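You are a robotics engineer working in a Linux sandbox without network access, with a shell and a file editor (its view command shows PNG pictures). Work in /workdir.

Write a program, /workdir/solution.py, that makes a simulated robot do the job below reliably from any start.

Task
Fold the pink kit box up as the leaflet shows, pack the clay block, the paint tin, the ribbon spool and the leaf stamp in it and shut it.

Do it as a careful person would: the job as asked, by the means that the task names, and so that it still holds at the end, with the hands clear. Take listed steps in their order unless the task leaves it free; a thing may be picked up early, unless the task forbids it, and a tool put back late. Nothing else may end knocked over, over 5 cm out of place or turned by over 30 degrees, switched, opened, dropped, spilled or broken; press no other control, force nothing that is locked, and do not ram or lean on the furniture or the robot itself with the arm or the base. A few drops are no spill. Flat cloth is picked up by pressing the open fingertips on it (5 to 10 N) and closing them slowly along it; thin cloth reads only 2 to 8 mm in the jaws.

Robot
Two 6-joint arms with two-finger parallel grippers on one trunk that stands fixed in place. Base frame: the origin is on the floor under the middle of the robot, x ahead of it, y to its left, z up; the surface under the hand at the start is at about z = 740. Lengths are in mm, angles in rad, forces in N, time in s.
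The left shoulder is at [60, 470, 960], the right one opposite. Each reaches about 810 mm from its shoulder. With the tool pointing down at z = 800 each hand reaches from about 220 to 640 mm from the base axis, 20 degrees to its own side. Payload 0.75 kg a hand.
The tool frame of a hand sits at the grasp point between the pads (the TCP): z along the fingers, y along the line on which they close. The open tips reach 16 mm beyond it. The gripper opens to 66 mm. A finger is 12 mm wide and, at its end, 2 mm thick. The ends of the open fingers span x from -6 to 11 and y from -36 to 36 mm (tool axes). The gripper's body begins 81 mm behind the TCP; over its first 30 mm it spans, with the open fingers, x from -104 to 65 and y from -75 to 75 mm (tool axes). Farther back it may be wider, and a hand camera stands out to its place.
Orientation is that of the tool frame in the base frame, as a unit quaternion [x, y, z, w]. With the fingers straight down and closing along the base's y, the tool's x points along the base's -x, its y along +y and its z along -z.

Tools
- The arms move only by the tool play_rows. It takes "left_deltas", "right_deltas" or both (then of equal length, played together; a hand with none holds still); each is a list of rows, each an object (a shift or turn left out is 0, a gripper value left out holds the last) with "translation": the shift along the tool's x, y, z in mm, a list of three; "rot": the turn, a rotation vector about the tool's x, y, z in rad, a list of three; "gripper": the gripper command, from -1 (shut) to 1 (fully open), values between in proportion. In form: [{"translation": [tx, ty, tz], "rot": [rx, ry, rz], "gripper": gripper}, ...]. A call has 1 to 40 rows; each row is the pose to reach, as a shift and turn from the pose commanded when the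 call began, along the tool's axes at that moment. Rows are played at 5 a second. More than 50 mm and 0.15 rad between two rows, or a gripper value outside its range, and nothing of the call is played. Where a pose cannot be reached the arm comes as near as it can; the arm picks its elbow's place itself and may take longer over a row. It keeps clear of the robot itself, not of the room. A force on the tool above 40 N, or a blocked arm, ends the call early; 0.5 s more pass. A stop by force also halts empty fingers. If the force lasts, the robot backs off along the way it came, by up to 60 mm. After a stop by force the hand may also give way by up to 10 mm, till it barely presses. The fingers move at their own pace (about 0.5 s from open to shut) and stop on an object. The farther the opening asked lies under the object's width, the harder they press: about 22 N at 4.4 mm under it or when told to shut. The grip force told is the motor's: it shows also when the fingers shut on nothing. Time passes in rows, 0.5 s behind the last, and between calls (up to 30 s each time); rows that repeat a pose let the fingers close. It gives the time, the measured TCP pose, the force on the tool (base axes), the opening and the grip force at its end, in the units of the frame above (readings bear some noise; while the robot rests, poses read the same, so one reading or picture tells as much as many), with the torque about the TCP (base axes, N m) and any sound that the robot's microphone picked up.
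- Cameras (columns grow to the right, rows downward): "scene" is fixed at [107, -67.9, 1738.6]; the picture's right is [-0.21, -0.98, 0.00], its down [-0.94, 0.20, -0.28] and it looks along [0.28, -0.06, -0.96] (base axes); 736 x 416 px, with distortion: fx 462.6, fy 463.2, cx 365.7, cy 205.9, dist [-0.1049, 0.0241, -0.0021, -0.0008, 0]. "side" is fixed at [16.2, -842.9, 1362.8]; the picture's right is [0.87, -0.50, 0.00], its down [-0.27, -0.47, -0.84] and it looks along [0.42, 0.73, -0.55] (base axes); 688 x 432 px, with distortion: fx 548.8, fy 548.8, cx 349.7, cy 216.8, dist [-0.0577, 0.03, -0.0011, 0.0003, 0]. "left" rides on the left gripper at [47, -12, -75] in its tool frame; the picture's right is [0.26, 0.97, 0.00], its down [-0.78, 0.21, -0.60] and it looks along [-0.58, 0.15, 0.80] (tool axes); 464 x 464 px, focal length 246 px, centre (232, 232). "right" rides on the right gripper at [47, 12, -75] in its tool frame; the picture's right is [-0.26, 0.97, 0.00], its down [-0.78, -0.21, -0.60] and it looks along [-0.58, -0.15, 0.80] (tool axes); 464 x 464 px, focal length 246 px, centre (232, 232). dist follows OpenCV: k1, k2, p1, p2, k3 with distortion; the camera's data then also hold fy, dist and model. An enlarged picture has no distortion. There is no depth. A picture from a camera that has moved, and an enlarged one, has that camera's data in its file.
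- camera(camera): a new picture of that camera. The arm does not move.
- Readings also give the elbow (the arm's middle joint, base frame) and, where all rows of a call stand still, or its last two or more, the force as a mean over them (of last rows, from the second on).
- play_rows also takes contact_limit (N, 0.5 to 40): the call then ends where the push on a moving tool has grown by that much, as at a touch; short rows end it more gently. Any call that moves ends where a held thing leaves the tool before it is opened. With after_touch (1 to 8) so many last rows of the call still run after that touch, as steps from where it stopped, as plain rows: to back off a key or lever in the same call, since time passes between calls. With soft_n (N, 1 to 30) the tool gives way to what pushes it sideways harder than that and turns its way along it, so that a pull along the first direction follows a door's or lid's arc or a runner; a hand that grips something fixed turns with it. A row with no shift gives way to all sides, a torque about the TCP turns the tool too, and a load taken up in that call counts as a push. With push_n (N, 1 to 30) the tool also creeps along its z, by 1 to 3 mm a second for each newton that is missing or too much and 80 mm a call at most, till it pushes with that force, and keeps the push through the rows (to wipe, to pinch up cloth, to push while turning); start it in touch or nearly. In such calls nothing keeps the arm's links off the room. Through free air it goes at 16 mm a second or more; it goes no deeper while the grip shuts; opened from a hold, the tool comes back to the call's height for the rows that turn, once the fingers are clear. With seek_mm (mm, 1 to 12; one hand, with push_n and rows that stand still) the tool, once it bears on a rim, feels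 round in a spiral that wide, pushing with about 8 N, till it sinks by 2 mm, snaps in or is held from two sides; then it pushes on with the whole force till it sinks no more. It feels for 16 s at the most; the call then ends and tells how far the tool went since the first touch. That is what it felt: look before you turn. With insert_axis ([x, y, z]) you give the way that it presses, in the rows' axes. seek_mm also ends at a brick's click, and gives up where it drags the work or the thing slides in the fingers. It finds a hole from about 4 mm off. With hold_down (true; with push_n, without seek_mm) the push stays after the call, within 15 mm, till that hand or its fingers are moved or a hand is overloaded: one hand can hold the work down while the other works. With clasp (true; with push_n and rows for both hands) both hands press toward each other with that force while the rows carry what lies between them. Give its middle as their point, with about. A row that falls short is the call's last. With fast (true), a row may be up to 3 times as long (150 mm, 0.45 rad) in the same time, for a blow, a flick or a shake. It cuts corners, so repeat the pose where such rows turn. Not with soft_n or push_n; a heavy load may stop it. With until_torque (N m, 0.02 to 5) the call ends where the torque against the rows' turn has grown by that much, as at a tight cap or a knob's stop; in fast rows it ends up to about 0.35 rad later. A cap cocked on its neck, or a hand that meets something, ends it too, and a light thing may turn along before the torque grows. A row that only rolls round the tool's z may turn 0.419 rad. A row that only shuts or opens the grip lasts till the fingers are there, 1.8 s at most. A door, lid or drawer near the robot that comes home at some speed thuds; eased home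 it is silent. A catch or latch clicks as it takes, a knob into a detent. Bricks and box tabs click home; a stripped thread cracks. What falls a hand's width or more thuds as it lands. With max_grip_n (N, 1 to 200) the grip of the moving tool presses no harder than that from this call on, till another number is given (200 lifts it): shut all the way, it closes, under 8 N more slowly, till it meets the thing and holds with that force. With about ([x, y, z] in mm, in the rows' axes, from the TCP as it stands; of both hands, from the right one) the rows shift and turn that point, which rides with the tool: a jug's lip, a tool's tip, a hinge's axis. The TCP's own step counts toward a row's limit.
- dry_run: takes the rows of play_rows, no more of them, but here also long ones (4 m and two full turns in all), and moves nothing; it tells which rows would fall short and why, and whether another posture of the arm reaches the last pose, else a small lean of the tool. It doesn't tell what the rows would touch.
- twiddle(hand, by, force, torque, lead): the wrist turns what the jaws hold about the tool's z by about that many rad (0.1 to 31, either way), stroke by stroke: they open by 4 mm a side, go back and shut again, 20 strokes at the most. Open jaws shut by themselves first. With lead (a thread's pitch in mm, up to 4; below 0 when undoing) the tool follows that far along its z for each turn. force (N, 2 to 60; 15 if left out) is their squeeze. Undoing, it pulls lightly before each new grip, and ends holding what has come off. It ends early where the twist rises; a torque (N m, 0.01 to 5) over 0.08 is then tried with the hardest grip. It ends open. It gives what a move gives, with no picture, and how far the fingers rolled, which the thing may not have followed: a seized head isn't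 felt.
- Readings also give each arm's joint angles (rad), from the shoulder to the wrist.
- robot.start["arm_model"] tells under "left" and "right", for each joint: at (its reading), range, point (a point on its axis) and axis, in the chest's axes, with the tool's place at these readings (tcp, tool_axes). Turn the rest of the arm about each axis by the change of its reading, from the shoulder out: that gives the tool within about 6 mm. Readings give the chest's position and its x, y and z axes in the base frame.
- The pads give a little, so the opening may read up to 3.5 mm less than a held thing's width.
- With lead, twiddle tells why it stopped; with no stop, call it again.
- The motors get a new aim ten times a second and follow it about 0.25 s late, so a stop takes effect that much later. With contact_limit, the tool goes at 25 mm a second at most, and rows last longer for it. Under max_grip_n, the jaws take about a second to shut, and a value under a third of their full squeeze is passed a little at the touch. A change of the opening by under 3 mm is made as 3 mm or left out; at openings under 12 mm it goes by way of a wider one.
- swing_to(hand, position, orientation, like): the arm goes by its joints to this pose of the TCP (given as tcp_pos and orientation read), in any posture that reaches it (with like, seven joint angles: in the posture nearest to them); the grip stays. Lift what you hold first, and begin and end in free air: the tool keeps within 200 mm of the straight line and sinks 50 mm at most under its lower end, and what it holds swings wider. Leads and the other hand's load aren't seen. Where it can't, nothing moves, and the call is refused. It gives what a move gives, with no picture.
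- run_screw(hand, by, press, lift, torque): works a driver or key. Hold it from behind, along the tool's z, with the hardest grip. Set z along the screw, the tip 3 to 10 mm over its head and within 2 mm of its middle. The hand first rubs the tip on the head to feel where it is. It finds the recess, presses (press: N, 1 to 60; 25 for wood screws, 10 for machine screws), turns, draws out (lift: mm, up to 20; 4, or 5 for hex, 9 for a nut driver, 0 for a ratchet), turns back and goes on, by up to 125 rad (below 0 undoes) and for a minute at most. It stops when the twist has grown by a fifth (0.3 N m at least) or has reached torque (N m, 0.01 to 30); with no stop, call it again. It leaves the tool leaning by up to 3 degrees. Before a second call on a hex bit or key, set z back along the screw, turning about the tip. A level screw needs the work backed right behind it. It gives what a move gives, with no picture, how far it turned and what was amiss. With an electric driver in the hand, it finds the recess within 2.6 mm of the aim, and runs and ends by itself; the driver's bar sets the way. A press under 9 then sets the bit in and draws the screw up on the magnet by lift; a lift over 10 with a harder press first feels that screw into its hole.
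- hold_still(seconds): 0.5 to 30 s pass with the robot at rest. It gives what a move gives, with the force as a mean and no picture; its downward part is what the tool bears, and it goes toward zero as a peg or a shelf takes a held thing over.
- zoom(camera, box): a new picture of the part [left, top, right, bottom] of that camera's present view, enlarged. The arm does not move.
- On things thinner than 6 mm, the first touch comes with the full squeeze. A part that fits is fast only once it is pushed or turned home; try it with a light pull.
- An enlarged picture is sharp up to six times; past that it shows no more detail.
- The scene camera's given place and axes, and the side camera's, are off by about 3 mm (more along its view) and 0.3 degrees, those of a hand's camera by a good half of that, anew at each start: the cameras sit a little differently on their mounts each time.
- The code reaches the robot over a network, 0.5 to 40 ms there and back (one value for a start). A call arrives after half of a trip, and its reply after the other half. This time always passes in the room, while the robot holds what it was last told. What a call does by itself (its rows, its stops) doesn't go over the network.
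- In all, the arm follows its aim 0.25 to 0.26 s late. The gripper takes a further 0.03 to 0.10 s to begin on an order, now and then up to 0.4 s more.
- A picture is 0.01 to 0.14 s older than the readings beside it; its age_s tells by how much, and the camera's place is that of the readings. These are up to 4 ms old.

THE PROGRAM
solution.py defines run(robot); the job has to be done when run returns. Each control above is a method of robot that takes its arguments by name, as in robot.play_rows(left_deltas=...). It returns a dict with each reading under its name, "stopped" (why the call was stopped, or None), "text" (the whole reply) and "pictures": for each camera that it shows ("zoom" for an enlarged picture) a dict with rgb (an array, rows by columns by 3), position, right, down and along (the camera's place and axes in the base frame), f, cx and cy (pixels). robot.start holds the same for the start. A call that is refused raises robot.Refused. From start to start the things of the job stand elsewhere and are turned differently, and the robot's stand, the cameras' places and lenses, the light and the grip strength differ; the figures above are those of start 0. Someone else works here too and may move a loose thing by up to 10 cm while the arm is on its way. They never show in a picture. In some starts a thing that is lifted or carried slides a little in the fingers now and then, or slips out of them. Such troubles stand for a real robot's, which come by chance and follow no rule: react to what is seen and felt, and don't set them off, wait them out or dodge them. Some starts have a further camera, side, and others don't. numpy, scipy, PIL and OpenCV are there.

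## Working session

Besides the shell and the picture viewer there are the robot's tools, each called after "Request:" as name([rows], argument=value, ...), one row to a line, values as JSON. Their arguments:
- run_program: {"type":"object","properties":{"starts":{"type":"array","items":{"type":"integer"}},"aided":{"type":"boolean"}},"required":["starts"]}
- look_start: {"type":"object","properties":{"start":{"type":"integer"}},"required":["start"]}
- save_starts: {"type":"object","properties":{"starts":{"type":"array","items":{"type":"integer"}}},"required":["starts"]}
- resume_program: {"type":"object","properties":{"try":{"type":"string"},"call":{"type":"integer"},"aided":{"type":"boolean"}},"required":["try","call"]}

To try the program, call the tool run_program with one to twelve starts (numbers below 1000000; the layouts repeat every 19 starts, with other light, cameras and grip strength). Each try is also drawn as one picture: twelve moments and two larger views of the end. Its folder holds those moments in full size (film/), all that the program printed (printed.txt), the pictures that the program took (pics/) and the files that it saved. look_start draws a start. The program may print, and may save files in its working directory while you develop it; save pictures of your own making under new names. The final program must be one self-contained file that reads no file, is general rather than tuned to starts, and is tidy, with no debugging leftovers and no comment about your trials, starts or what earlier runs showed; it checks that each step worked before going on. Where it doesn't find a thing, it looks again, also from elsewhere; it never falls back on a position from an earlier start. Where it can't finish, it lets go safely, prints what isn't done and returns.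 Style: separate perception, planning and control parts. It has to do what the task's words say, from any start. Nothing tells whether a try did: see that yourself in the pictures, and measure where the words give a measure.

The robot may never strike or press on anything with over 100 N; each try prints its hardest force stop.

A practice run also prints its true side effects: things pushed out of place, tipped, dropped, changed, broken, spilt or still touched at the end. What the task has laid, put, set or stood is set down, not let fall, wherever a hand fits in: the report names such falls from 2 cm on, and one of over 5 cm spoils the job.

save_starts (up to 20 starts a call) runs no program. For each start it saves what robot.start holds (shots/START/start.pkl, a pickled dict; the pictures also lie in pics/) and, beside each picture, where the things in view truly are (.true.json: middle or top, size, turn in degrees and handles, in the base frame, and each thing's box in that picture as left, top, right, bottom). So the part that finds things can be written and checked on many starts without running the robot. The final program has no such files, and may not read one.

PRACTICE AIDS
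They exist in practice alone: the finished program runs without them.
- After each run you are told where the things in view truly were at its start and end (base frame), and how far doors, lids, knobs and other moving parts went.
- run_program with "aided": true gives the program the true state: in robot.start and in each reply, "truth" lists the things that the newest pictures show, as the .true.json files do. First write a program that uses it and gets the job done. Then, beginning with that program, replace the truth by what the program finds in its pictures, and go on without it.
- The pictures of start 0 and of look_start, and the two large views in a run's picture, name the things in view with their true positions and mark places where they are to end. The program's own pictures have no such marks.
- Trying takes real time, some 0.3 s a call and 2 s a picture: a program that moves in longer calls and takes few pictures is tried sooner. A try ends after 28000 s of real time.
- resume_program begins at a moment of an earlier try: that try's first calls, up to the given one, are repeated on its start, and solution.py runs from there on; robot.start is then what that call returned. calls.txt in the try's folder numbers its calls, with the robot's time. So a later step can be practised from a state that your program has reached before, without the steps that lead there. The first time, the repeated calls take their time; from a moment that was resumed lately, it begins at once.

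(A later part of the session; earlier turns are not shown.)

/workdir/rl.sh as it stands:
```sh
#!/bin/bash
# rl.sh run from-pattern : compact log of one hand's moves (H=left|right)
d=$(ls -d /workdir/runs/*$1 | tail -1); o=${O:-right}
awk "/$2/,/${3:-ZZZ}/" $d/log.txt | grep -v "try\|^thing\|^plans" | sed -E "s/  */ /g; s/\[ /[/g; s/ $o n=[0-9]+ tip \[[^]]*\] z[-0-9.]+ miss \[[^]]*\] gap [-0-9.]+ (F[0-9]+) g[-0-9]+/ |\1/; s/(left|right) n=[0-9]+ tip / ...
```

```bash
cd /workdir && cat src/3_belief.py; sed -n 60,195p src/2_vision.py
```

```text
def table_grid(middle, reach, spacing, z):
    """A square of points at the level z; rows run along x and columns along y."""
    offsets = np.arange(-round(reach / spacing), round(reach / spacing) + 1) * spacing
    return np.stack(np.meshgrid(middle[0] + offsets, middle[1] + offsets, [z], indexing="ij"), -1)[:, :, 0]


TABLE_MIDDLE = on_table(250, 380)


def find_box(view, box):
    """Search the whole table for a box that is folded like this one."""
    spacing, half = 4.0, 95
    grid = table_grid(TABLE_MIDDLE, 620, spacing, TABLE_Z)
    evidence = view.sample(view.pink.astype(np.float32) - view.green, grid)
    best = (-np.inf, box)
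    for yaw in range(0, 360, 4):
        shape = np.zeros((2 * half + 1,) * 2, np.float32)
        for outline in box.moved(box.x, box.y, yaw).outlines().values():
            shadow = view.origin + (outline - view.origin) * (TABLE_Z - view.origin[2]) / (outline - view.origin)[:, 2:]
            cv2.fillPoly(shape, [np.round((shadow - box.origin)[:, 1::-1] / spacing + half).astype(np.int32)], 1.0)
        _, score, _, (column, row) = cv2.minMaxLoc(cv2.matchTemplate(evidence, shape, cv2.TM_CCORR))
        if score > best[0]:
            best = (score, box.moved(*grid[row + half, column + half, :2], yaw))
    return best[1]


# ---- the things and the leaflet in a picture

PINK = (2.37, 1.52, 1.9)  # the card's colour as a multiple of the table's
LIKE = 0.75               # the likeness from which a thing counts as found


def balanced(view):
    """The picture's colours as multiples of the table's, with the pink card made to look like table."""
    if view.green.sum() + view.pink.sum() < 2000:
        raise Trouble("a picture shows neither the table nor the box")
    colours = view.smooth / np.median(np.vstack([view.smooth[view.green], view.smooth[view.pink] / PINK]), 0)
    colours[view.pink] = 1.0
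    colours[colours.max(2) < 0.8] = 0.8
    return colours.astype(np.float32)


def drawing(kind, yaw, spacing):
    """A thing's top, with a strip of table around it."""
    local = table_grid((0, 0), np.hypot(*kind.size[:2]) / 2 + 4 - 3 * kind.round, spacing, 0.0) @ turn(UP, yaw)
    picture = np.ones(local.shape, np.float32)
    for shape, length, width, offset, colour in kind.patches:
        x, y = np.abs(local[..., 0]), np.abs(local[..., 1] - offset)
        outside = (np.maximum(x - length / 2, y - width / 2) if shape == "box"
                   else (np.hypot(x / length, y / width) - 0.5) * width)
        cover = np.clip(0.5 - outside / max(spacing, 2), 0, 1)[..., None]
        picture += cover * (colour - picture)
    return picture


def find_thing(view, name, middle, reach, floor):
    """The best likeness of a thing within reach of a point, and how like it is, up to 1."""
    kind, colours = KINDS[name], balanced(view)
    yaws = np.arange(0, 360, 12)
    for spacing in (3.0, 1.0):
        grid = table_grid(middle, reach + max(kind.size), spacing, floor + kind.size[2])
        top_view, found = view.sample(colours, grid, outside=1.0), []
        for yaw in [0] if kind.round else yaws:
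            pattern = drawing(kind, yaw, spacing)
            scores = cv2.matchTemplate(top_view, pattern, cv2.TM_CCOEFF_NORMED)
            gain = cv2.matchTemplate(top_view, pattern, cv2.TM_CCOEFF) / (pattern.var((0, 1)).sum() * len(pattern) ** 2)
            _, score, _, (column, row) = cv2.minMaxLoc(scores * np.clip(gain / 0.45, 0, 1))
            found.append((score, yaw, *grid[row + len(pattern) // 2, column + len(pattern) // 2, :2]))
        score, yaw, *middle = max(found)
        reach, yaws = 0, yaw + np.arange(-10, 11, 2)
    return Thing(name, np.array([*middle, floor]), yaw), score


def find_leaflet(view):
    """Points on the leaflet, which leans back from its foot line; none where it is not seen."""
    grid = table_grid(TABLE_MIDDLE, 520, 4.0, TABLE_Z)
    colours = view.sample(balanced(view), grid)
    paper = (colours.min(2) > 1.35) & (grid @ ALONG < WALL - 40) & (grid @ ACROSS > TABLE_EDGE + 200)
    labels, count = ndimage.label(ndimage.binary_opening(ndimage.binary_fill_holes(paper), iterations=2))
    sizes = np.bincount(labels.ravel(), minlength=2)
    if count == 0 or sizes[1:].max() < 1000:
        return NOTHING
    shadow = grid[labels == 1 + sizes[1:].argmax()]
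    backs = [turn(UP, angle) @ ACROSS for angle in np.arange(-30, 30.5, 0.5)]
    back = max(backs, key=lambda way: np.sum(shadow @ way < np.min(shadow @ way) + 16))
    foot = shadow[shadow @ back < np.min(shadow @ back) + 16]
    side = np.cross(UP, back)
    corner = TABLE_Z * UP + np.min(foot @ back) * back + np.max(foot @ side) * side
    rise = np.cos(LEAFLET_LEAN) * UP + np.sin(LEAFLET_LEAN) * back
    return np.array([corner - a * side + b * rise for a in range(-6, 430, 12) for b in range(0, 301, 12)])


# ---- what all pictures so far have shown

def hand_error(hand, q, faults):
    """How a hand truly stands against its reading: a shift, and a turn about the TCP.

    The faults are the joints' zero offsets, the sag of shoulder and elbow, and a fixed shift and turn.
    """
    read = forward(hand, q)
    sag = -faults[6:8] * read.jacobian[2, 1:3] / 500
    true = forward(hand, q + faults[:6] + np.r_[0, sag, 0, 0, 0])
    return np.r_[true.tcp - read.tcp, rotvec(true.R @ read.R.T)] + faults[8:]


class Belief:
    """One Gaussian over the arms' faults, the cameras' mounts, and the box's place and folds."""

    ARM = np.r_[np.radians([1.3, 0.6, 0.6, 4, 1.5, 4, 0.4, 0.4]), 3, 3, 3, np.radians([0.4] * 3)]
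    HAND_MOUNT = np.r_[1.8, 1.8, 1.8, np.radians([0.2] * 3)]
    SCENE_MOUNT = np.r_[3, 3, 6, np.radians([0.3] * 3)]
    NOISE = {"scene": np.r_[0.5, 0.5, 0.5, np.radians([0.02] * 3)],
             **dict.fromkeys(HANDS, np.r_[0.8, 0.8, 0.8, np.radians([0.15] * 3)])}

    def __init__(self):
        spreads = {"left": self.ARM, "right": self.ARM, "left camera": self.HAND_MOUNT,
                   "right camera": self.HAND_MOUNT, "scene camera": self.SCENE_MOUNT,
                   "box": np.ones(3), **{name: [0.2] for name in PANELS}}
        ends = np.cumsum([len(spread) for spread in spreads.values()])
        self.index = {key: np.arange(end - len(spread), end) for (key, spread), end in zip(spreads.items(), ends)}
        self.mean = np.zeros(ends[-1])
        self.cov = np.diag(np.concatenate(list(spreads.values())) ** 2)

    def reset(self, key, value, spread):
        index = self.index[key]
        self.mean[index] = value
        self.cov[index], self.cov[:, index] = 0.0, 0.0
        self.cov[index, index] = np.square(spread)

    def loosen(self, key, spread):
        self.cov[self.index[key], self.index[key]] += np.square(spread)

    def spread(self, key):
        return np.sqrt(self.cov[self.index[key], self.index[key]])

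    @property
    def box(self):
        return Box(*self.mean[self.index["box"]], {name: self.mean[self.index[name][0]] for name in PANELS})

    def hand_error(self, hand, q):
        return hand_error(hand, q, self.mean[self.index[hand]])

    def camera_error(self, camera, q, state):
        mount = state[self.index[camera + " camera"]]
        if camera not in HANDS:
            return mount
        return hand_error(camera, q, state[self.index[camera]]) + (mount.reshape(2, 3) @ forward(camera, q).R.T).ravel()

    def corrected(self, shot):
        return shot.view.shifted(shot.pivot, self.camera_error(shot.camera, shot.q, self.mean))

    def observe(self, shot):
        """Learn from the box's outline in a picture, if that fits. Gives the fit."""
        loose = [name for name in PANELS if self.spread(name)[0] > 0.5]
        index = np.concatenate([self.index[key] for key in ["box"] + loose])

        def unknowns(state):
            return np.r_[self.camera_error(shot.camera, shot.q, state), state[index]]

        expected, angles = unknowns(self.mean), self.box.angles
        H = np.column_stack([(unknowns(self.mean + step) - expected) / 1e-4 for step in np.eye(len(self.mean)) * 1e-4])
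        prior = H @ self.cov @ H.T + np.diag(np.r_[self.NOISE[shot.camera], [0.01] * 3, [0.7] * len(loose)] ** 2)

        def place(values):
            values = expected + values
            return Box(*values[6:9], angles | dict(zip(loose, values[9:]))), shot.view.shifted(shot.pivot, values[:6])

        fit = fit_outline(shot.view, place, prior)
        if fit.good:
            gain = self.cov @ H.T @ np.linalg.inv(prior)
            self.mean += gain @ fit.values
            self.cov -= gain @ (prior - np.linalg.inv(np.linalg.inv(prior) + fit.information)) @ gain.T
        return fit

    def choose(self, shots, guesses):
        """Go on with the guess about the folds that explains the pictures best, the first of equal ones.

        Says whether the box fitted in all the pictures.
        """
        trials = []
        for folds in guesses:
            trial = copy.deepcopy(self)
            for name, angle in folds.items():
                trial.reset(name, angle, 12)
            fitted = [trial.observe(shot).good for shot in shots]
            cost = sum(np.log(misfit(trial.corrected(shot), trial.box) + 100) for shot in shots)
            trials.append((cost + 0.03 * bool(trials), all(fitted), trial))
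        _, fitted, trial = min(trials, key=lambda entry: entry[0])
        self.mean, self.cov = trial.mean, trial.cov
        return fitted


Shot = namedtuple("Shot", "camera view q pivot")  # a view, with the joints and TCP as read if it is a hand's


class Scene:
    """What is known of the table: the box, the four things and the leaflet."""

    def __init__(self):
        self.belief, self.leaflet = Belief(), NOTHING
        self.loose, self.packed = {}, {}  # the things outside the tray, and those in it in the box's axes
        self.expect(Box(*TABLE_MIDDLE[:2], 0), 0.1)

    @property
    def box(self):
        return self.belief.box

    @property
    def things(self):
        box = self.box
        return self.loose | {name: Thing(name, box.at(*thing.foot), thing.yaw + box.yaw) for name, thing in self.packed.items()}

    def forget(self, name):
        self.loose.pop(name, None)
        self.packed.pop(name, None)

    def note(self, thing):
        box = self.box
        self.forget(thing.name)
        if box.angles["inner"] > 80 and box.room_left(thing) > 0:
            self.packed[thing.name] = Thing(thing.name, box.local(thing.foot), thing.yaw - box.yaw)
        else:
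            self.loose[thing.name] = thing

    def expect(self, box, spread):
        self.belief.reset("box", [box.x, box.y, box.yaw], [spread, spread, spread / 3])

    def obstacles(self, without=None):
        return np.vstack([self.leaflet] + [thing.cloud() for name, thing in self.things.items() if name != without])

    def take_in(self, shot, guesses):
        """Learn from a picture of the whole table. Says whether the box was found."""
        for _ in range(2):
            if self.belief.choose([shot], guesses):
                view = self.belief.corrected(shot)
                if not len(self.leaflet):
                    self.leaflet = find_leaflet(view)
                self.note_things(view, TABLE_MIDDLE, 400)
                return True
            self.expect(find_box(self.belief.corrected(shot), self.box), 8)
        return False

    def note_things(self, view, middle, reach):
        """Find each thing where it was, or else within reach of a point. One that is hidden keeps its place."""
        lost = [name for name in KINDS if name not in self.things]
        for name, thing in self.things.items():
            seen, likeness = find_thing(view, name, thing.foot, 9, thing.foot[2])
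            if likeness > LIKE:
                self.note(seen)
                continue
            lost.append(name)
            covered = name in self.packed and self.box.angles["back"] + self.box.angles["lid"] > 60
            if not covered and view.sample(view.pink | view.green, thing.cloud()).mean() > 0.7:
                self.forget(name)
        for seen, likeness in sorted((find_thing(view, name, middle, reach, TABLE_Z) for name in lost), key=lambda f: -f[1]):
            others = [thing for name, thing in self.things.items() if name != seen.name]
            if likeness > LIKE and all(np.linalg.norm(seen.foot - other.foot) > 30 for other in others):
                self.note(seen._replace(foot=np.r_[seen.foot[:2], self.box.floor(seen.foot)]))

    def shows(self, shot, folds):
        """Whether a picture shows these creases bent about so far, rather than lying as they did."""
        view, box = self.belief.corrected(shot), self.box

        def least(parts):
            return min(misfit(view, box.bent({name: box.angles[name] + part * (angle - box.angles[name])
                                              for name, angle in folds.items()})) for part in parts)

        return least((0.6, 0.8, 1.0, 1.2)) < 1.05 * least((0.0, 0.15, 0.3))
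        seen = np.all((pixel >= 0) & (pixel < size), -1) & (self.depth(points) > 10)
        pixel = np.clip(pixel, 0, size - 1)
        values = layer[pixel[..., 1], pixel[..., 0]]
        values[~seen] = outside
        return values

    def card_edges(self):
        """Pixels where pink card ends over the table, and the normals there."""
        red = self.smooth[..., 0] - self.smooth[..., 1]
        kernel = np.ones((7, 7), np.uint8)
        level = red - (cv2.dilate(red, kernel) + cv2.erode(red, kernel)) / 2
        near = ((ndimage.distance_transform_edt(~self.pink) < 2.5)
                & (ndimage.distance_transform_edt(~self.green) < 5))
        points = []
        for step in ((0, 1), (1, 0)):
            here = level[:level.shape[0] - step[0], :level.shape[1] - step[1]]
            there = level[step[0]:, step[1]:]
            crossing = (here * there < 0) & (np.abs(here - there) > 3) & near[step[0]:, step[1]:]
            part = here[crossing] / (here[crossing] - there[crossing])
            points.append(np.argwhere(crossing) + part[:, None] * step)
        points = np.vstack(points)
        index = tuple(np.round(points).astype(int).T)
        slope = np.stack([cv2.Sobel(red, -1, 1, 0, ksize=5)[index], cv2.Sobel(red, -1, 0, 1, ksize=5)[index]], 1)
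        return points[:, ::-1] + 0.5, -slope / (np.linalg.norm(slope, axis=1, keepdims=True) + 1e-6)


# ---- the box in a picture

def rim_samples(outline, spacing=2.0):
    """Points along a panel's outline, with the directions out of the panel."""
    following = np.roll(outline, -1, 0)
    sense = np.sign(np.sum(outline[:, 0] * following[:, 1] - outline[:, 1] * following[:, 0]))
    points, normals = [], []
    for a, b in zip(outline, following):
        count = max(1, int(np.linalg.norm(b - a) / spacing))
        points += [a + (b - a) * (i + 0.5) / count for i in range(count)]
        normals += [sense * unit([b[1] - a[1], a[0] - b[0]])] * count
    return np.c_[points, np.zeros(len(points))], np.c_[normals, np.zeros(len(points))]


SLOTS = [np.array([(83, 29.5 * s), (87.5, 29.5 * s), (87.5, 66 * s), (83, 66 * s)]) for s in (1, -1)]
RIMS = {name: [rim_samples(panel.outline)] for name, panel in PANELS.items()}
RIMS["base"] += [(points, -normals) for points, normals in map(rim_samples, SLOTS)]


def shown_faces(view, box):
    """For each panel: its frame, and the height in the card of the face that the camera sees."""
    return {name: (R, t, CARD if (view.origin - t) @ R[:, 2] > CARD / 2 else 0.0)
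            for name, (R, t) in box.frames().items()}


def silhouette(view, box):
    mask = np.zeros(view.pink.shape, np.uint8)
    for name, (R, t, face) in shown_faces(view, box).items():
        loops = [(points + face * UP) @ R.T + t for points, _ in RIMS[name]]
        loops = [np.clip(view.project(points[view.depth(points) > 15]), -5000, 5000) for points in loops]
        cv2.fillPoly(mask, [np.round((loop - 0.5) * 16).astype(np.int32) for loop in loops if len(loop) > 2], 1, shift=4)
    return mask


def misfit(view, box):
    """How many pixels show table where this box would be, or card where it would not."""
    card = silhouette(view, box) > 0
    return np.sum(card & view.green) + np.sum(~card & view.pink)


def contour(view, box):
    """The rim points that make up the box's outline: {panel: (points, tangents)} on the flat blank."""
    mask, found = silhouette(view, box), {}
    size = np.array(mask.shape[::-1])
    for name, (R, t, face) in shown_faces(view, box).items():
        flat, normals = map(np.vstack, zip(*RIMS[name]))
        flat, tangents = flat + face * UP, np.cross(UP, normals) * (1 if face else -1)
        points = flat @ R.T + t
        pixels, outward = edge_in_picture(view, points, tangents @ R.T)
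        probe = np.floor(pixels + 2.5 * outward).astype(int)
        keep = np.all((probe > -40) & (probe < size + 40), 1) & (view.depth(points) > 30)
        probe = np.clip(probe, 0, size - 1)
        keep &= mask[probe[:, 1], probe[:, 0]] == 0
        if keep.any():
            found[name] = (flat[keep], tangents[keep])
    return found


def edge_in_picture(view, points, tangents):
    pixels = view.project(points)
    along = view.project(points + 0.5 * tangents) - pixels
    along /= np.linalg.norm(along, axis=1, keepdims=True) + 1e-9
    return pixels, along[:, ::-1] * [-1, 1]


class Fit(namedtuple("Fit", "values information matched share surprise")):
    @property
    def good(self):
        return self.matched > 80 and self.share > 0.55 and self.surprise < 10


def fit_outline(view, place, prior, scales=(14, 9, 5, 3, 2, 1.2, 0.9, 0.9)):
    """Bring the box's outline onto the card's edges in the picture.

    place(values) gives the box and the camera's view for a vector of unknowns, which start
    at zero with the covariance `prior`. Gives the values, the information that the picture
    holds on them, the number of matched edge pixels, their share of all, and how many
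    standard deviations the values lie from zero.
    """
    edges, edge_normals = view.card_edges()
    values, sigma = np.zeros(len(prior)), np.sqrt(np.diag(prior))
    stiffness = np.linalg.inv(prior)

    def rim(values, outline):
        box, seen = place(values)
        frames = box.frames()
        return edge_in_picture(seen, np.vstack([p @ frames[n][0].T + frames[n][1] for n, (p, _) in outline.items()]),
                               np.vstack([d @ frames[n][0].T for n, (_, d) in outline.items()]))

    for scale in scales:
        box, seen = place(values)
        outline = contour(seen, box)
        if not outline or len(edges) < 20:
            return Fit(values * 0, stiffness * 0, 0, 0.0, 0.0)
        pixels, normals = rim(values, outline)
        slopes = np.stack([np.sum((rim(values + step, outline)[0] - pixels) * normals, 1) / step.sum()
                           for step in np.diag(sigma * 0.02)], 1)
        tree = cKDTree(np.c_[pixels, normals * (2 * scale + 3)])
        distance, nearest = tree.query(np.c_[edges, edge_normals * (2 * scale + 3)])
        offset, A = np.sum((edges - pixels[nearest]) * normals[nearest], 1), slopes[nearest]
        close, change = distance < 4 * scale + 4, np.zeros(len(values))
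        for _ in range(4):
            miss = offset - A @ change
            weight = close / (1 + (miss / scale) ** 2) ** 2 / 12
            information = A.T @ (A * weight[:, None])
            change = np.linalg.solve(information + stiffness, A.T @ (weight * offset) - stiffness @ values)
        values = values + change
    matched = int(np.sum(close & (np.abs(miss) < 1.3)))
    return Fit(values, information, matched, matched / len(edges), np.sqrt(values @ stiffness @ values))
```

```bash
cd /workdir && for s in 1 4 6; do echo "== $s"; awk '/^STAGE shut/,0' runs/062_start$s/log.txt | grep -v "try\|^thing\|^plans" | sed -E 's/  */ /g; s/\[ /[/g; s/side-=.*back=/B=/; s/(left|right) n=[0-9]+ tip /\1 /g; s/backE[-+]=[0-9]+ //g; s/\.[0-9]([] ])/\1/g' | cut -c1-150 | head -24; done; grep -h "^flap cpu\|^back cpu\|^pack cpu" runs/062_start[146]/log.txt | cut -c1-170
```

```text
== 1
STAGE shut
pair ('right', {'along': -25, 'lean': 10, 'flip': 1, 'closing': 0}) ('left', {'along': 50, 'lean': -20, 'flip': 1})
#408 left [349 228] z87 miss [0 -2. 1. ] gap 8 B=23 lid=-3 wing-=90 wing+=89 flap=76
#409 right [-23 408] z124 miss [0 -0. -1] gap 0 B=23 lid=-3 wing-=90 wing+=89 flap=76
look right 449 0.96 sur 0 [0 0. 0] [0. -0. 0] [0 -0 -0 -0 -0 0. 0. ] 
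look left 434 0.92 sur 1 [0 0 -0] [0 -0. 0] [-0 -0 -0 -0 0. 0. -0. ] 
#412 left [348 226] z65 miss [-2 -1. 0] gap 8 B=23 lid=-3 wing-=90 wing+=89 flap=76
#413 left [349 223] z56 miss [-3 2. -0] gap 7 B=23 lid=-3 wing-=90 wing+=89 flap=76
#414 right [265 328] z181 miss [1 1 -3] gap 0 B=23 lid=26 wing-=90 wing+=89 flap=76
#415 right [277 325] z174 miss [0 0 -3] gap 0 B=23 lid=32 wing-=90 wing+=89 flap=76
#416 right [289 322] z165 miss [0 0 -4. ] gap 0 B=23 lid=38 wing-=90 wing+=89 flap=76
#417 right [300 319] z154 miss [0 0 -5] gap 0 B=23 lid=44 wing-=90 wing+=89 flap=76
#418 right [310. 316] z143 miss [0 -0 -5] gap 0 B=23 lid=50 wing-=90 wing+=89 flap=76
#419 right [319 314. ] z130 miss [0 -0 -6] gap 0 B=23 lid=56 wing-=90 wing+=89 flap=76
#420 right [328 315] z127 miss [3 -1 3] gap 0 B=23 lid=57 wing-=90 wing+=89 flap=73
#421 right [337 318] z122 miss [8 -3 11] gap 0 B=23 lid=66 wing-=90 wing+=89 flap=62
#422 right [337 321] z140 miss [2 -2 -2] gap 27 B=23 lid=53 wing-=90 wing+=89 flap=76
#423 left [355 220] z71 miss [-0 3. -4] gap 27 B=23 lid=54 wing-=90 wing+=89 flap=69
chose False 6 {'back': 85, 'lid': 68}
#426 left [439 26] z170 miss [-0 2 0. ] gap 65 B=86 lid=53 wing-=90 wing+=89 flap=59
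#427 right [-85 451] z238 miss [-1 0. -1] gap 65 B=86 lid=29 wing-=90 wing+=89 flap=60
chose False 7 {'back': 85, 'lid': 68}
chose True 7 {'back': 40, 'lid': 26}
pair ('right', {'along': -25, 'lean': 0, 'flip': 1, 'closing': 0}) ('left', {'along': 50, 'lean': -20, 'flip': 1})
== 4
STAGE shut
pair ('right', {'along': -25, 'lean': 0, 'flip': 1, 'closing': 0}) ('left', {'along': 50, 'lean': -20, 'flip': -1})
#390 left [351 225] z87 miss [1 -0 0] gap 8 B=24 lid=-3 wing-=90 wing+=89 flap=75
#391 right [-22. 405.] z131 miss [0 0 2] gap 0 B=24 lid=-3 wing-=90 wing+=89 flap=75
look right 422 0.98 sur 0 [-0 -0 -0] [-0. 0. -0.] [0 0 0. -0 -0 0. -0. ] 
look left 292 0.92 sur 1 [0 0 0] [0. -0. 0.] [-0 -0 -0 0 0 -0. -0] 
#394 left [349 224] z64 miss [-0 -0 -0] gap 8 B=24 lid=-3 wing-=90 wing+=89 flap=75
#395 left [350 220] z53 miss [-2 3 -3] gap 7 B=24 lid=-3 wing-=90 wing+=89 flap=75
#396 right [262 326] z184 miss [-0 -0 -0] gap 0 B=24 lid=25 wing-=90 wing+=89 flap=75
#397 right [275 322] z176 miss [-0 0 -1] gap 0 B=24 lid=31 wing-=90 wing+=89 flap=75
#398 right [288 319] z167 miss [-0 0 -2. ] gap 0 B=24 lid=37 wing-=90 wing+=89 flap=75
#399 right [297 316] z156 miss [-1 -0 -3. ] gap 0 B=24 lid=43 wing-=90 wing+=89 flap=75
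#400 right [308 313] z145 miss [-0 -0 -3] gap 0 B=24 lid=49 wing-=90 wing+=89 flap=75
#401 right [317 311. ] z132 miss [-1 -0 -4] gap 0 B=24 lid=55 wing-=90 wing+=89 flap=75
#402 right [324 310] z123 miss [-0 -2 -0] gap 0 B=24 lid=59 wing-=90 wing+=89 flap=75
#403 right [331 308] z106 miss [-0 -2 -3] gap 0 B=24 lid=66 wing-=90 wing+=89 flap=91
#404 right [335 308] z92 miss [-0 -4 -3] gap 0 B=24 lid=72 wing-=90 wing+=89 flap=98
#405 right [338 307] z76 miss [-1. -4 -5] gap 0 B=24 lid=79 wing-=90 wing+=89 flap=100
#406 right [343 306. ] z64 miss [0 -2 -3] gap 0 B=24 lid=84 wing-=90 wing+=89 flap=103
#407 left [385. 192] z105 miss [-1 0 -0] gap 8 B=24 lid=87 wing-=90 wing+=89 flap=92
#408 right [342 305] z46 miss [-0 -3 -5] gap 0 B=24 lid=92 wing-=90 wing+=89 flap=89
#410 right [345 304] z112 miss [-0 -0 0] gap 0 B=24 lid=92 wing-=90 wing+=89 flap=88
chose True 6 {'back': 88, 'lid': 92}
#413 left [437 27] z170 miss [-1 0 0] gap 65 B=24 lid=92 wing-=90 wing+=89 flap=88
== 6
STAGE shut
pair ('right', {'along': -25, 'lean': 0, 'flip': 1, 'closing': 0}) ('left', {'along': 50, 'lean': -20, 'flip': 1})
#421 left [351 228] z85 miss [1 1 -1] gap 8 B=23 lid=-3 wing-=90 wing+=89 flap=75
#422 right [-26 405] z129 miss [-1 0 2] gap 0 B=23 lid=-3 wing-=90 wing+=89 flap=75
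look right 439 0.98 sur 0 [-0. -0 0. ] [-0. -0. 0.] [0 0 -0. 0 -0 0. -0. ] 
look left 316 0.87 sur 1 [0 0 -0. ] [0. -0. 0.] [-0 -0 -0 -0 0 0. 0. ] 
#425 left [349 229] z64 miss [0 -0 -0] gap 8 B=23 lid=-3 wing-=90 wing+=89 flap=75
#426 left [348 226] z57 miss [-1 1 0] gap 6 B=23 lid=-3 wing-=90 wing+=89 flap=75
#427 right [262 329. ] z184 miss [0 1. -0] gap 0 B=23 lid=25 wing-=90 wing+=89 flap=75
#428 right [274 325] z176 miss [-0. 0 -0] gap 0 B=23 lid=31 wing-=90 wing+=89 flap=75
#429 right [286 322] z167 miss [0. 0 -1] gap 0 B=23 lid=37 wing-=90 wing+=89 flap=75
#430 right [294 320] z156 miss [-2 -2 -3] gap 0 B=23 lid=42 wing-=90 wing+=89 flap=75
#431 right [306 317] z143 miss [-1 -1 -4] gap 0 B=23 lid=49 wing-=90 wing+=89 flap=75
#432 right [315 315. ] z131 miss [-1 -1 -4] gap 0 B=23 lid=55 wing-=90 wing+=89 flap=75
#433 right [324. 316.] z127 miss [1 -3 3] gap 0 B=23 lid=57 wing-=90 wing+=89 flap=71
#434 right [333 317] z125 miss [5 -3 15] gap 0 B=23 lid=58 wing-=90 wing+=89 flap=69
#435 right [334. 320] z146 miss [2 -1 0] gap 27 B=23 lid=52 wing-=90 wing+=89 flap=75
#436 left [356 225] z72 miss [2. 3 -3] gap 27 B=23 lid=52 wing-=90 wing+=89 flap=66
chose True 6 {'back': 91, 'lid': 49}
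#439 left [439 28. ] z170 miss [0 1. 0] gap 65 B=89 lid=50 wing-=90 wing+=89 flap=58
#440 right [-85. 454] z242 miss [1. -1 2. ] gap 65 B=89 lid=27 wing-=90 wing+=89 flap=68
chose False 7 {'back': 45, 'lid': 30}
chose True 7 {'back': 43, 'lid': 29}
pair ('right', {'along': -25, 'lean': 0, 'flip': 1, 'closing': 0}) ('left', {'along': 50, 'lean': -20, 'flip': 1})
flap cpu5 #317 t=673 box [403.6 307.8] 48.4 err [ 2.1 -2.2 -0.6] flap=74/76
back cpu5 #348 t=758 box [283.5 297.6] 60.6 err [ 1.9 -2.  -0.4] back=21/23
pack cpu10 #407 t=865 box [284.9 296.8] 60.5 err [ 2.3 -1.4 -0.5] 
flap cpu5 #310 t=673 box [406.3 316.2] 46.6 err [0.9 3.7 0.6] flap=73/75
back cpu4 #341 t=757 box [285.9 296.3] 60.4 err [1.7 3.6 0.4] back=23/24
pack cpu7 #389 t=848 box [284.1 294.7] 60.3 err [2.2 2.5 0.3] 
flap cpu5 #333 t=708 box [402.7 305.7] 49.1 err [-1.1  1.5  0.1] flap=73/75
back cpu3 #364 t=788 box [282.2 298. ] 60.0 err [-0.7  0.9 -0. ] back=21/23 lid=-0/-3
pack cpu10 #420 t=900 box [282.5 298. ] 60.0 err [-0.6  1.   0. ] 
```

```bash
cd /workdir && ls runs | tail -12; O=right W=150 ./rl.sh 063_start0 'STAGE' | head -60
```

```text
059_start4
059_start5
059_start6
060_start4
061_start0
062_start0
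062_start1
062_start3
062_start4
062_start5
062_start6
063_start0
STAGE <function sync at 0x7f1317f23420>
chose True 1 {}
STAGE <function weak at 0x7f132743bd80>
#172 [439 27] z170 miss [0 0 0] gap 65 F2 g0 side+=59 E+=68 front=46
STAGE lock_front
pair ('left', {'along': -42, 'lean': 0, 'flip': -1}) ('right', {'along': -45, 'lean': -20, 'flip': 1})
#173 |F7 side-=60 side+=59 E-=86 E+=68 front=46
#174 [401 197] z89 miss [4 -1. 2. ] gap 54 F5 g0 side-=60 side+=59 E-=86 E+=68 front=46
look left 248 0.94 sur 0 [0 -0. 0] [-0 -0. -0] [0 -0. 0. 0 -0 0. 0. ] 
look right 342 0 sur 3 [-2 1 -0] [0. 0. 0] [0 -1 -0. -0 -1 -0 0] 
#177 |F24 side-=91 side+=59 E-=88 E+=68 front=45
#178 [361. 194] z49 miss [-1 -0 -0] gap 54 F7 g0 |F23 side-=91 side+=59 E-=88 E+=68 front=54
#179 [350 195] z53 miss [-2 -2 -0] gap 57 F7 g0 |F23 side-=91 side+=59 E-=89 E+=73 front=62
#180 [340 194] z56 miss [-3 -1 -1] gap 62 F8 g0 |F22 side-=91 side+=59 E-=89 E+=78 front=70
#181 [330 194] z59 miss [-2 -0 -2] gap 66 F8 g0 |F22 side-=91 side+=59 E-=89 E+=82 front=77 top=2
#182 [316 195] z60 miss [-3 -0 -4] gap 66 F9 g0 |F22 side-=91 side+=59 E-=90 E+=87 front=86 top=3
#183 [315 205] z65 miss [-3 -1 -0] gap 66 F7 g0 |F21 side-=91 side+=68 E-=90 E+=88 front=86 top=3 inner=2
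#184 [316. 213] z64 miss [-3 -2. 0] gap 66 F7 g0 |F21 side-=91 side+=78 E-=90 E+=89 front=86 top=3 inner=2
#185 [316 223] z63 miss [-3 -2 0] gap 66 F10 g0 |F22 side-=91 side+=90 E-=90 E+=89 front=86 top=3 inner=2
#186 [302 222] z61 miss [-5 -3 -1] gap 62 F7 g1 |F21 side-=92 side+=92 E-=90 E+=90 front=91 top=15 inner=12
#187 [301 221] z58 miss [-5. -2 -1] gap 63 F7 g2 |F20 side-=92 side+=92 E-=90 E+=90 front=91 top=22 inner=13
#188 [299 220] z54 miss [-5 0. -4. ] gap 58 F8 g1 |F22 side-=92 side+=92 E-=90 E+=90 front=91 top=35 inner=13
#189 [295 220] z48 miss [-4 2 -9] gap 54 F5 g0 |F17 side-=92 side+=91 E-=90 E+=90 front=91 top=53 inner=12
#190 [294 220] z50 miss [-5. 4 -11. ] gap 55 F5 g1 |F20 side-=92 side+=91 E-=90 E+=90 front=91 top=53 inner=11
#191 [293 220] z50 miss [-5 5 -12] gap 55 F4 g1 |F18 side-=92 side+=91 E-=90 E+=90 front=90 top=53 inner=10
#192 [290. 222] z49 miss [-3 7 -12] gap 51 F6 g1 |F19 side-=92 side+=92 E-=90 E+=90 front=91 top=63 inner=10
#193 [288 223] z49 miss [-0 9 -8. ] gap 47 F14 g1 |F19 side-=91 side+=92 E-=90 E+=90 front=90 top=67 inner=14
#194 [288 223] z49 miss [2 10 -5] gap 48 F19 g3 |F20 side-=91 side+=92 E-=90 E+=90 front=90 top=68 inner=14
#195 [287 224] z47 miss [4 11 -4] gap 48 F16 g3 |F22 side-=92 side+=92 E-=90 E+=90 front=90 top=69 inner=15
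#196 [282 223] z37 miss [3 10 -4] gap 48 F9 g3 |F21 side-=92 side+=92 E-=90 E+=90 front=90 top=71 inner=33
#197 [281 219] z31 miss [5 5. -2] gap 66 F6 g0 |F22 side-=92 side+=89 E-=90 E+=90 front=90 top=83 inner=28
#198 [282 214] z27 miss [3 5 -5. ] gap 66 F9 g0 |F20 side-=92 side+=89 E-=90 E+=90 front=90 top=90 inner=27
#199 [291 215] z27 miss [2 6 -5] gap 66 F9 g1 |F19 side-=92 side+=89 E-=90 E+=90 front=90 top=91 inner=26
#200 [300 219] z28 miss [1 8 -5] gap 66 F10 g0 |F20 side-=92 side+=89 E-=90 E+=89 front=88 top=91 inner=26
#201 [306 227] z27 miss [2 9 -6] gap 66 F11 g0 |F20 side-=92 side+=89 E-=90 E+=89 front=87 top=92 inner=26
#202 [309 236] z27 miss [4 9 -7] gap 66 F10 g0 |F21 side-=92 side+=89 E-=90 E+=89 front=87 top=92 inner=25
#203 [311 244] z28 miss [5 10 -7] gap 66 F10 g0 |F19 side-=92 side+=89 E-=90 E+=89 front=87 top=92 inner=24
#204 [299 246] z27 miss [6 9 -7] gap 42 F8 g6 |F19 side-=91 side+=90 E-=90 E+=93 front=90 top=92 inner=26
T STOP  row 1 (left hand): the held thing left the tool
#205 [301. 243.] z20 miss [-0 -0 0] gap 40 F6 g4 |F7 side-=91 side+=90 E-=90 E+=90 front=90 top=98 inner=30
T STOP  row 3 (left hand): the held thing left the tool
#206 [300. 245] z25 miss [-0 0 -0] gap 39 F7 g3 |F6 side-=91 side+=90 E-=90 E+=90 front=90 top=96 inner=26
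#207 [300 246] z24 miss [6 7 -6] gap 39 F10 g3 |F12 side-=90 side+=90 E-=90 E+=90 front=90 top=97 inner=28
T STOP  row 2 (left hand): the held thing left the tool
#208 [301. 246.] z21 miss [-0 -0 -0] gap 36 F5 g4 |F7 side-=90 side+=90 E-=90 E+=90 front=90 top=98 inner=34
#209 [300 244. ] z21 miss [3 7 -5] gap 35 F10 g3 |F14 side-=90 side+=90 E-=90 E+=90 front=90 top=98 inner=35
#210 [300 244] z21 miss [3 6 0] gap 36 F15 g3 |F14 side-=91 side+=90 E-=90 E+=90 front=90 top=98 inner=36
#211 [300 246. ] z19 miss [3 4 2] gap 35 F8 g3 |F15 side-=91 side+=90 E-=90 E+=90 front=90 top=98 inner=38
#212 [300 246] z16 miss [4. 3 2] gap 35 F8 g2 |F15 side-=91 side+=90 E-=90 E+=90 front=90 top=98 inner=41
#213 [300 244] z12 miss [2 3 3] gap 35 F7 g2 |F14 side-=91 side+=90 E-=90 E+=90 front=90 top=98 inner=45
#214 [300 247] z8 miss [3 0 4. ] gap 36 F12 g2 |F14 side-=91 side+=90 E-=90 E+=90 front=90 top=98 inner=48
T STOP  row 2 (left hand): the held thing left the tool
#215 [304 246] z7 miss [-0 -0. 0] gap 26 F5 g4 |F7 side-=91 side+=90 E-=90 E+=90 front=90 top=97 inner=59
#216 [303 245. ] z7 miss [2 -0 4] gap 26 F8 g4 |F12 side-=91 side+=90 E-=90 E+=90 front=90 top=97 inner=60
#217 [304 244] z7 miss [0 -2 5] gap 24 F6 g13 |F14 side-=91 side+=90 E-=90 E+=90 front=89 top=96 inner=63
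#218 [304 244] z7 miss [-2 -4 6. ] gap 24 F13 g12 |F15 side-=91 side+=90 E-=90 E+=90 front=89 top=95 inner=64
#219 [313 250] z16 miss [4 -4 10] gap 18 F14 g11 |F16 side-=90 side+=89 E-=90 E+=90 front=89 top=82 inner=84 back=2
#220 [310 255] z88 miss [1 -5 14] gap 29 F3 g0 side-=91 side+=88 E-=90 E+=90 front=90 top=70 inner=108
#221 |F5 side-=91 side+=88 E-=90 E+=90 front=90 top=70 inner=108
```

```bash
cd /workdir && for s in 5 0 4; do echo == $s; O=right W=130 ./rl.sh 062_start$s 'STAGE roll' 'STAGE bear-' | grep -v "^look\|^chose" | sed -E 's/^(#[0-9]+) \[[^]]*\]/\1/; s/ back=[0-9]+//' | awk '/side\+=8[5-9]|side\+=9|STOP/' | head -13; done
```

```text
== 5
#176 z74 miss [5 -11 26] gap 64 right n=1 tip [178 365] z8 miss [1. -3 0] gap 39 side-=88 side+=86 E-=89 E+=89 front=86 
#177 z74 miss [5 -12 26] gap 64 right n=1 tip [178 365] z8 miss [1. -3 0] gap 39 side-=88 side+=85 E-=89 E+=89 front=87 
#182 z74 miss [11 -7 29] gap 59 right n=2 tip [179 365] z8 miss [1 -3 0] gap 39 side-=88 side+=86 E-=90 E+=90 front=91 t
#183 z73 miss [12 -6 28] gap 59 right n=1 tip [179 365] z8 miss [1 -3 0] gap 39 side-=88 side+=86 E-=90 E+=90 front=90
#184 z73 miss [13 -5 28] gap 59 right n=1 tip [179 365] z8 miss [1 -3 0] gap 39 side-=88 side+=86 E-=90 E+=90 front=90 t
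#185 z71 miss [12 -6 28] gap 56 right n=2 tip [179 365] z8 miss [1 -3 0] gap 39 side-=88 side+=85 E-=90 E+=91 front=91 t
#186 z71 miss [12 -6 29] gap 56 right n=1 tip [179 365] z8 miss [1 -3 0] gap 39 side-=88 side+=85 E-=90 E+=91 front=91 t
#187 z71 miss [11 -7. 29] gap 56 right n=1 tip [179 365] z8 miss [1 -3 0] gap 39 side-=88 side+=85 E-=90 E+=91 front=91 
#188 z68 miss [14 -5 28] gap 53 right n=1 tip [179 365] z8 miss [1 -3 0] gap 39 side-=88 side+=85 E-=90 E+=92 front=91 t
#189 z68 miss [15 -4 28] gap 53 right n=1 tip [179 365] z8 miss [1 -3 0] gap 39 side-=88 side+=85 E-=90 E+=92 front=91 t
#190 z68 miss [16 -3 28] gap 53 right n=1 tip [179 365] z8 miss [1 -3 0] gap 39 side-=88 side+=85 E-=90 E+=92 front=91 t
#191 z63 miss [21 0 27] gap 48 right n=2 tip [179 365] z8 miss [1 -3 0] gap 39 side-=88 side+=85 E-=90 E+=92 front=91 
#192 z63 miss [24 2 28] gap 48 right n=1 tip [179 365] z8 miss [1 -3 0] gap 39 side-=88 side+=87 E-=90 E+=90 front=90 to
== 0
#181 z63 miss [-3 -1 0] gap 64 right n=2 tip [177 362] z7 miss [-1 -3 -1] gap 39 side-=86 side+=91 E-=89 E+=89 front=86 
#182 z62 miss [-4 -2 -0] gap 64 right n=3 tip [177 362] z7 miss [-1 -3 -1] gap 39 side-=86 side+=91 E-=90 E+=90 front=91
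#183 z58 miss [-6 -2 -1] gap 62 right n=2 tip [178. 362] z7 miss [-1 -3 -1] gap 39 side-=86 side+=92 E-=90 E+=90 front=9
#184 z55 miss [-7 -1 -3] gap 58 right n=2 tip [178 363. ] z7 miss [-1 -3 -1] gap 39 side-=86 side+=92 E-=91 E+=90 front=
#185 z48 miss [-5 2 -7] gap 55 right n=1 tip [178 362] z7 miss [-1 -3 -1] gap 39 side-=86 side+=92 E-=92 E+=90 front=9
#186 z49 miss [-5 4 -10] gap 55 right n=1 tip [178 363. ] z6 miss [-1 -3 -1] gap 39 side-=86 side+=91 E-=92 E+=90 front=
#187 z50 miss [-5 5 -12] gap 56 right n=1 tip [178 362] z7 miss [-1 -3 -1] gap 39 side-=86 side+=91 E-=92 E+=90 front=91
#188 z48 miss [-2 8 -13. ] gap 51 right n=2 tip [178 362] z6 miss [-1 -2 -1] gap 39 side-=87 side+=92 E-=93 E+=90 front=
#189 z48 miss [-1 10 -14] gap 51 right n=1 tip [178 362] z6 miss [-1 -3. -1] gap 39 side-=87 side+=92 E-=93 E+=90 front
#190 z48 miss [0 11 -15] gap 52 right n=1 tip [178 362] z6 miss [-1 -3 -1] gap 39 side-=87 side+=92 E-=93 E+=90 front=91
#191 z49 miss [1 12 -10] gap 47 right n=2 tip [178 362] z6 miss [-1 -3 -1] gap 39 side-=87 side+=92 E-=93 E+=90 front=90
#192 z49 miss [3 12 -7] gap 48 right n=1 tip [178 363] z6 miss [-1 -3 -1] gap 38 side-=87 side+=92 E-=93 E+=90 front=90
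#193 z47 miss [4 12 -6] gap 49 right n=1 tip [178 363] z6 miss [-1 -3 -1] gap 38 side-=87 side+=92 E-=93 E+=90 front=90 
== 4
#159 z63 miss [-2 -1 -0] gap 64 right n=2 tip [178 359] z8 miss [-0 -3 0] gap 40 side-=88 side+=88 E-=89 E+=89 front=85 
#160 z60 miss [-5. -1 -2] gap 64 right n=3 tip [178 359] z8 miss [-0 -2 0] gap 40 side-=88 side+=87 E-=90 E+=90 front=
#161 z58 miss [-6 -0 -3] gap 62 right n=2 tip [178 359] z8 miss [-0 -2 0] gap 40 side-=88 side+=87 E-=90 E+=90 front=91 
#162 z54 miss [-7 0 -6] gap 58 right n=2 tip [178 359] z8 miss [-0 -2 0] gap 40 side-=88 side+=88 E-=90 E+=90 front=91 t
#163 z54 miss [-8 1 -7] gap 58 right n=1 tip [178 359] z8 miss [-0 -2 0] gap 40 side-=88 side+=88 E-=90 E+=90 front=91 
#164 z54 miss [-9 2 -9] gap 58 right n=1 tip [178 359] z8 miss [-0 -2 0] gap 40 side-=88 side+=88 E-=90 E+=90 front=91 t
#165 z52 miss [-7. 4 -10] gap 55 right n=1 tip [179. 359] z8 miss [-0 -2 0] gap 40 side-=88 side+=91 E-=90 E+=90 front=9
#166 z48 miss [-3 7 -11] gap 50 right n=2 tip [178 359] z8 miss [-0 -2 0] gap 40 side-=88 side+=92 E-=90 E+=90 front=90 
#167 z48 miss [-0 9 -12] gap 51 right n=1 tip [178 359] z8 miss [-0 -2 0] gap 40 side-=88 side+=92 E-=90 E+=90 front=90 
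#168 z48 miss [2. 11 -13] gap 51 right n=1 tip [178 359] z8 miss [-0 -2 0] gap 40 side-=88 side+=92 E-=90 E+=90 front=90
#169 z48 miss [3 12 -9] gap 47 right n=2 tip [178 359] z8 miss [-0 -2 0] gap 40 side-=88 side+=92 E-=90 E+=90 front=90 t
#170 z47 miss [5 13 -8] gap 47 right n=1 tip [179. 359] z8 miss [-0 -2 0] gap 40 side-=88 side+=92 E-=90 E+=90 front=90 
#171 z47 miss [6 13 -7] gap 47 right n=1 tip [179. 359] z8 miss [-0 -2 0] gap 40 side-=88 side+=92 E-=90 E+=90 front=90
```

```bash
cd /workdir && awk '/^STAGE roll/,0' runs/062_start5/log.txt | grep -v "try\|^thing\|^plans" | sed -E 's/  */ /g; s/\[ /[/g; s/ right n=[0-9]+ tip \[[^]]*\] z[-0-9.]+ miss \[[^]]*\] gap [0-9.]+//; s/left n=[0-9]+ tip //; s/frontE/E/g; s/\.[0-9]([] ])/\1/g' | cut -c1-120 | head -20; grep "^front cpu" runs/062_start5/log.txt; ls runs/062_start5 runs/062_start5/pics | head -30 | tr '\n' ' '
```

```text
STAGE roll
pair ('left', {'along': -42, 'lean': 0, 'flip': -1}) ('right', {'along': -45, 'lean': -20, 'flip': 1})
#156 side-=63 side+=54 E-=66 E+=80 front=45
#157 [400 199] z86 miss [2. -0 1] gap 54 side-=63 side+=54 E-=66 E+=80 front=45
look left 248 0.94 sur 0 [0 -0 0] [-0 -0. -0. ] [-0 0 0 0 -0. -0 -0. -0] 
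look right 357 0.89 sur 1 [-0 0 0] [0 -0. -0. ] [0 -0 0 -0 0. -0 -0 0. ] 
#160 side-=86 side+=54 E-=82 E+=80 front=38
#161 [369 200] z56 miss [6 1 6] gap 54 side-=87 side+=54 E-=85 E+=80 front=51
#162 [369 200] z55 miss [10 2 10] gap 54 side-=87 side+=54 E-=85 E+=80 front=51
#163 [355 195] z44 miss [0 -3 2] gap 54 side-=87 side+=54 E-=86 E+=80 front=55
#164 [349 193] z47 miss [-2 -1 -1] gap 56 side-=87 side+=54 E-=86 E+=80 front=61
#165 [352 194] z49 miss [-3 -1 -3] gap 59 side-=88 side+=54 E-=87 E+=80 front=60
#166 [353 195] z51 miss [-4 -1 -4] gap 59 side-=88 side+=54 E-=87 E+=80 front=60
#167 [343 198] z58 miss [-2 -2 -2] gap 62 side-=88 side+=54 E-=88 E+=80 front=71
#168 [332 197] z60 miss [-2. -2. -2] gap 65 side-=88 side+=54 E-=88 E+=83 front=79 top=2
#169 [319 195] z61 miss [-2 -0 -3] gap 65 side-=88 side+=54 E-=89 E+=88 front=87 top=3 inner=2
#170 [318 206] z67 miss [-2 -1 1. ] gap 65 side-=88 side+=59 E-=89 E+=88 front=87 top=3 inner=3
#171 [317 208. ] z68 miss [-1 -3 5. ] gap 65 side-=88 side+=62 E-=89 E+=88 front=87 top=3 inner=3
#172 [318 209] z69 miss [0 -5 9] gap 65 side-=88 side+=63 E-=89 E+=88 front=87 top=3 inner=3
#173 [318 218] z73 miss [1 -7 16] gap 64 side-=88 side+=76 E-=89 E+=89 front=87 top=4 inner=3
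front cpu17 #155 t=379 box [226.  289.9] 44.8 err [ 1.8  2.8 -0.2] front=47/45 frontE+=67/80
runs/062_start5: calls.txt ck_begin.pkl ck_fear+.pkl ck_fear-.pkl ck_front.pkl ck_side+.pkl ck_side-.pkl film film.png log.txt pics printed.txt solution.py  runs/062_start5/pics: 000_left.json 000_left.png 000_right.json 000_right.png 000_scene.json 000_scene.png 000_side.json 000_side.png 006_scene.json 006_scene.png 009_left.json 009_left.png 011_left.json 011_left.png 
```

```bash
cd /workdir && for s in 0 1 3 4 5 6; do echo == $s; grep -h " cpu" runs/062_start$s/log.txt | sed -E 's/ cpu[0-9]+//; s/ t=[0-9]+ box \[[^]]*\] [-0-9.]+ err \[[^]]*\]//; s/frontE/E/g; s/backE/bE/g' | tr '\n' '|' | cut -c1-620; echo; grep -v "^$" runs/062_start$s/printed.txt | cut -c1-140 | head -8; done
```

```text
== 0
begin #25 |side- #72 side-=70/71|side+ #87 side+=63/64|fear- #132 side-=68/60 E-=73/86|fear+ #144 E+=69/68|front #168 front=47/46 side+=63/59 E+=66/68 E-=79/86|

rolling the front wall over: a move ended early: stopped in row 2 (left hand): the force on the tool passed its limit at 40 N (the readings 
rolling the front wall over: a move ended early: stopped in row 2 (left hand): the force on the tool passed its limit at 40 N (the readings 
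rolling the front wall over: a move ended early: stopped in row 2 (left hand): the force on the tool passed its limit at 40 N (the readings 
rolling the front wall over: a move ended early: stopped in row 2 (left hand): the force on the tool passed its limit at 40 N (the readings 
rolling the front wall over: the box would not be moved into place
rolling the front wall over: a move ended early: stopped in row 1 (left hand): the force on the tool passed its limit at 40 N (the readings 
rolling the front wall over did not work
FAILED in roll #628 t=1089 box [242.2 307.3] 26.2 err [-3.4 -0.   0.2] front=48/49 top=61/56 inner=34/40 side+=66/65 side-=69/72 frontE+=80/
== 1
begin #25 |side- #81 side-=70/71|side+ #96 side+=64/64|fear- #108 side-=68/64 E-=69/66|fear+ #120 E+=68/69 E-=66/66|front #144 front=47/45 side+=64/60|roll #230 front=90/90 top=86/81 inner=93/98 side+=89/89 side-=89/89 E+=90/90 E-=90/90|bear- #253 bE-=92/93|bear+ #272 bE+=92/93|wing+ #287 wing+=91/89|wing- #302 wing-=91/91|flap #317 flap=74/76|lift #335 back=10/12|back #348 back=21/23|pack #407 |

rolling the front wall over: the left hand does not see the box where it lay
folding the right-hand back ear: the right hand does not see the box where it lay
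packing the things: a move ended early: stopped in row 5 (left hand): the held thing left the tool; the commanded pose is now the measured o
shutting the lid: the lid does not go down
shutting the lid: no hand can take the clay block to its place
shutting the lid: no hand can take the clay block to its place
shutting the lid: no hand can take the clay block to its place
shutting the lid did not work
== 3
begin #25 |side- #92 side-=71/72|side+ #107 side+=63/64|fear- #119 side-=69/65 E-=66/66|fear+ #131 E+=70/68|front #155 front=46/44 side+=63/60|roll #222 front=90/89 top=86/89 inner=93/90 side+=89/89 side-=89/89 E+=90/90 E-=90/90|

folding the right-hand back ear: the right hand does not see the box where it lay
folding the right-hand back ear: the right hand does not see the box where it lay
folding the right-hand back ear: the right hand does not see the box where it lay
folding the right-hand back ear: the right hand does not see the box where it lay
folding the right-hand back ear did not work
FAILED in bear- #262 t=530 box [230.9 293. ] 44.8 err [ 1.4 -1.9 -0.2] backE-=-3/-1
== 4
begin #25 |side- #80 side-=66/68|side+ #95 side+=64/64|fear- #107 side-=64/62 E-=63/66|fear+ #119 E+=69/69 E-=65/66|front #143 front=46/44 side+=63/59 E+=66/69|roll #207 front=90/89 top=86/82 inner=93/97 side+=89/89 side-=89/89 E+=90/90 E-=90/90|bear- #246 bE-=92/101|bear+ #265 bE+=92/93|wing+ #280 wing+=92/89|wing- #295 wing-=92/91|flap #310 flap=73/75|lift #328 back=13/13|back #341 back=23/24|pack #389 |shut #415 back=87/24 lid=94/92 flap=73/88|

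finished
== 5
begin #25 |side- #80 side-=69/71|side+ #95 side+=63/63|fear- #107 side-=67/64 E-=62/66|fear+ #131 side+=63/54 E+=69/80 E-=66/66|front #155 front=47/45 E+=67/80|

rolling the front wall over: a move ended early: stopped in row 2 (left hand): the force on the tool passed its limit at 42 N (the readings 
rolling the front wall over: the left hand does not see the box where it lay
rolling the front wall over: the clay block or the paint tin or the ribbon spool or the leaf stamp is not to be found
rolling the front wall over: the clay block or the paint tin or the ribbon spool or the leaf stamp is not to be found
rolling the front wall over: the clay block or the paint tin or the ribbon spool or the leaf stamp is not to be found
rolling the front wall over: the clay block or the paint tin or the ribbon spool or the leaf stamp is not to be found
rolling the front wall over did not work
FAILED in roll #373 t=800 box [354.5 360.5] 132.4 err [12.5 -9.2  0.4] front=60/90 top=38/77 inner=36/102 side+=86/88 side-=87/89 frontE+=70
== 6
begin #25 |side- #79 side-=67/69|side+ #124 side+=64/64|fear- #136 side-=67/62 E-=68/66|fear+ #148 E+=69/69 E-=65/66|front #186 front=44/43 side+=63/59|roll #246 front=90/90 top=86/80 inner=93/99 side+=89/89 side-=89/89 E+=90/90 E-=90/90|bear- #269 bE-=92/94|bear+ #288 bE+=92/93|wing+ #303 wing+=92/89|wing- #318 wing-=92/91|flap #333 flap=73/75|lift #351 back=15/13 lid=-4/-2|back #364 back=21/23 lid=-0/-3|pack #420 |

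raising the left-hand wall: a move ended early: stopped in row 2 (right hand): the force on the tool passed its limit at 40 N (the readings 
raising the left-hand wall: a move ended early: stopped in row 13 (right hand): the force on the tool passed its limit at 40 N (the readings
raising the front wall: a move ended early: stopped in row 10 (right hand): the force on the tool passed its limit at 40 N (the readings are
folding the right-hand back ear: the right hand does not see the box where it lay
packing the things: the ribbon spool is not in the grip
shutting the lid: the lid does not go down
shutting the lid: the lid does not go down
shutting the lid: no hand can take the clay block to its place
```

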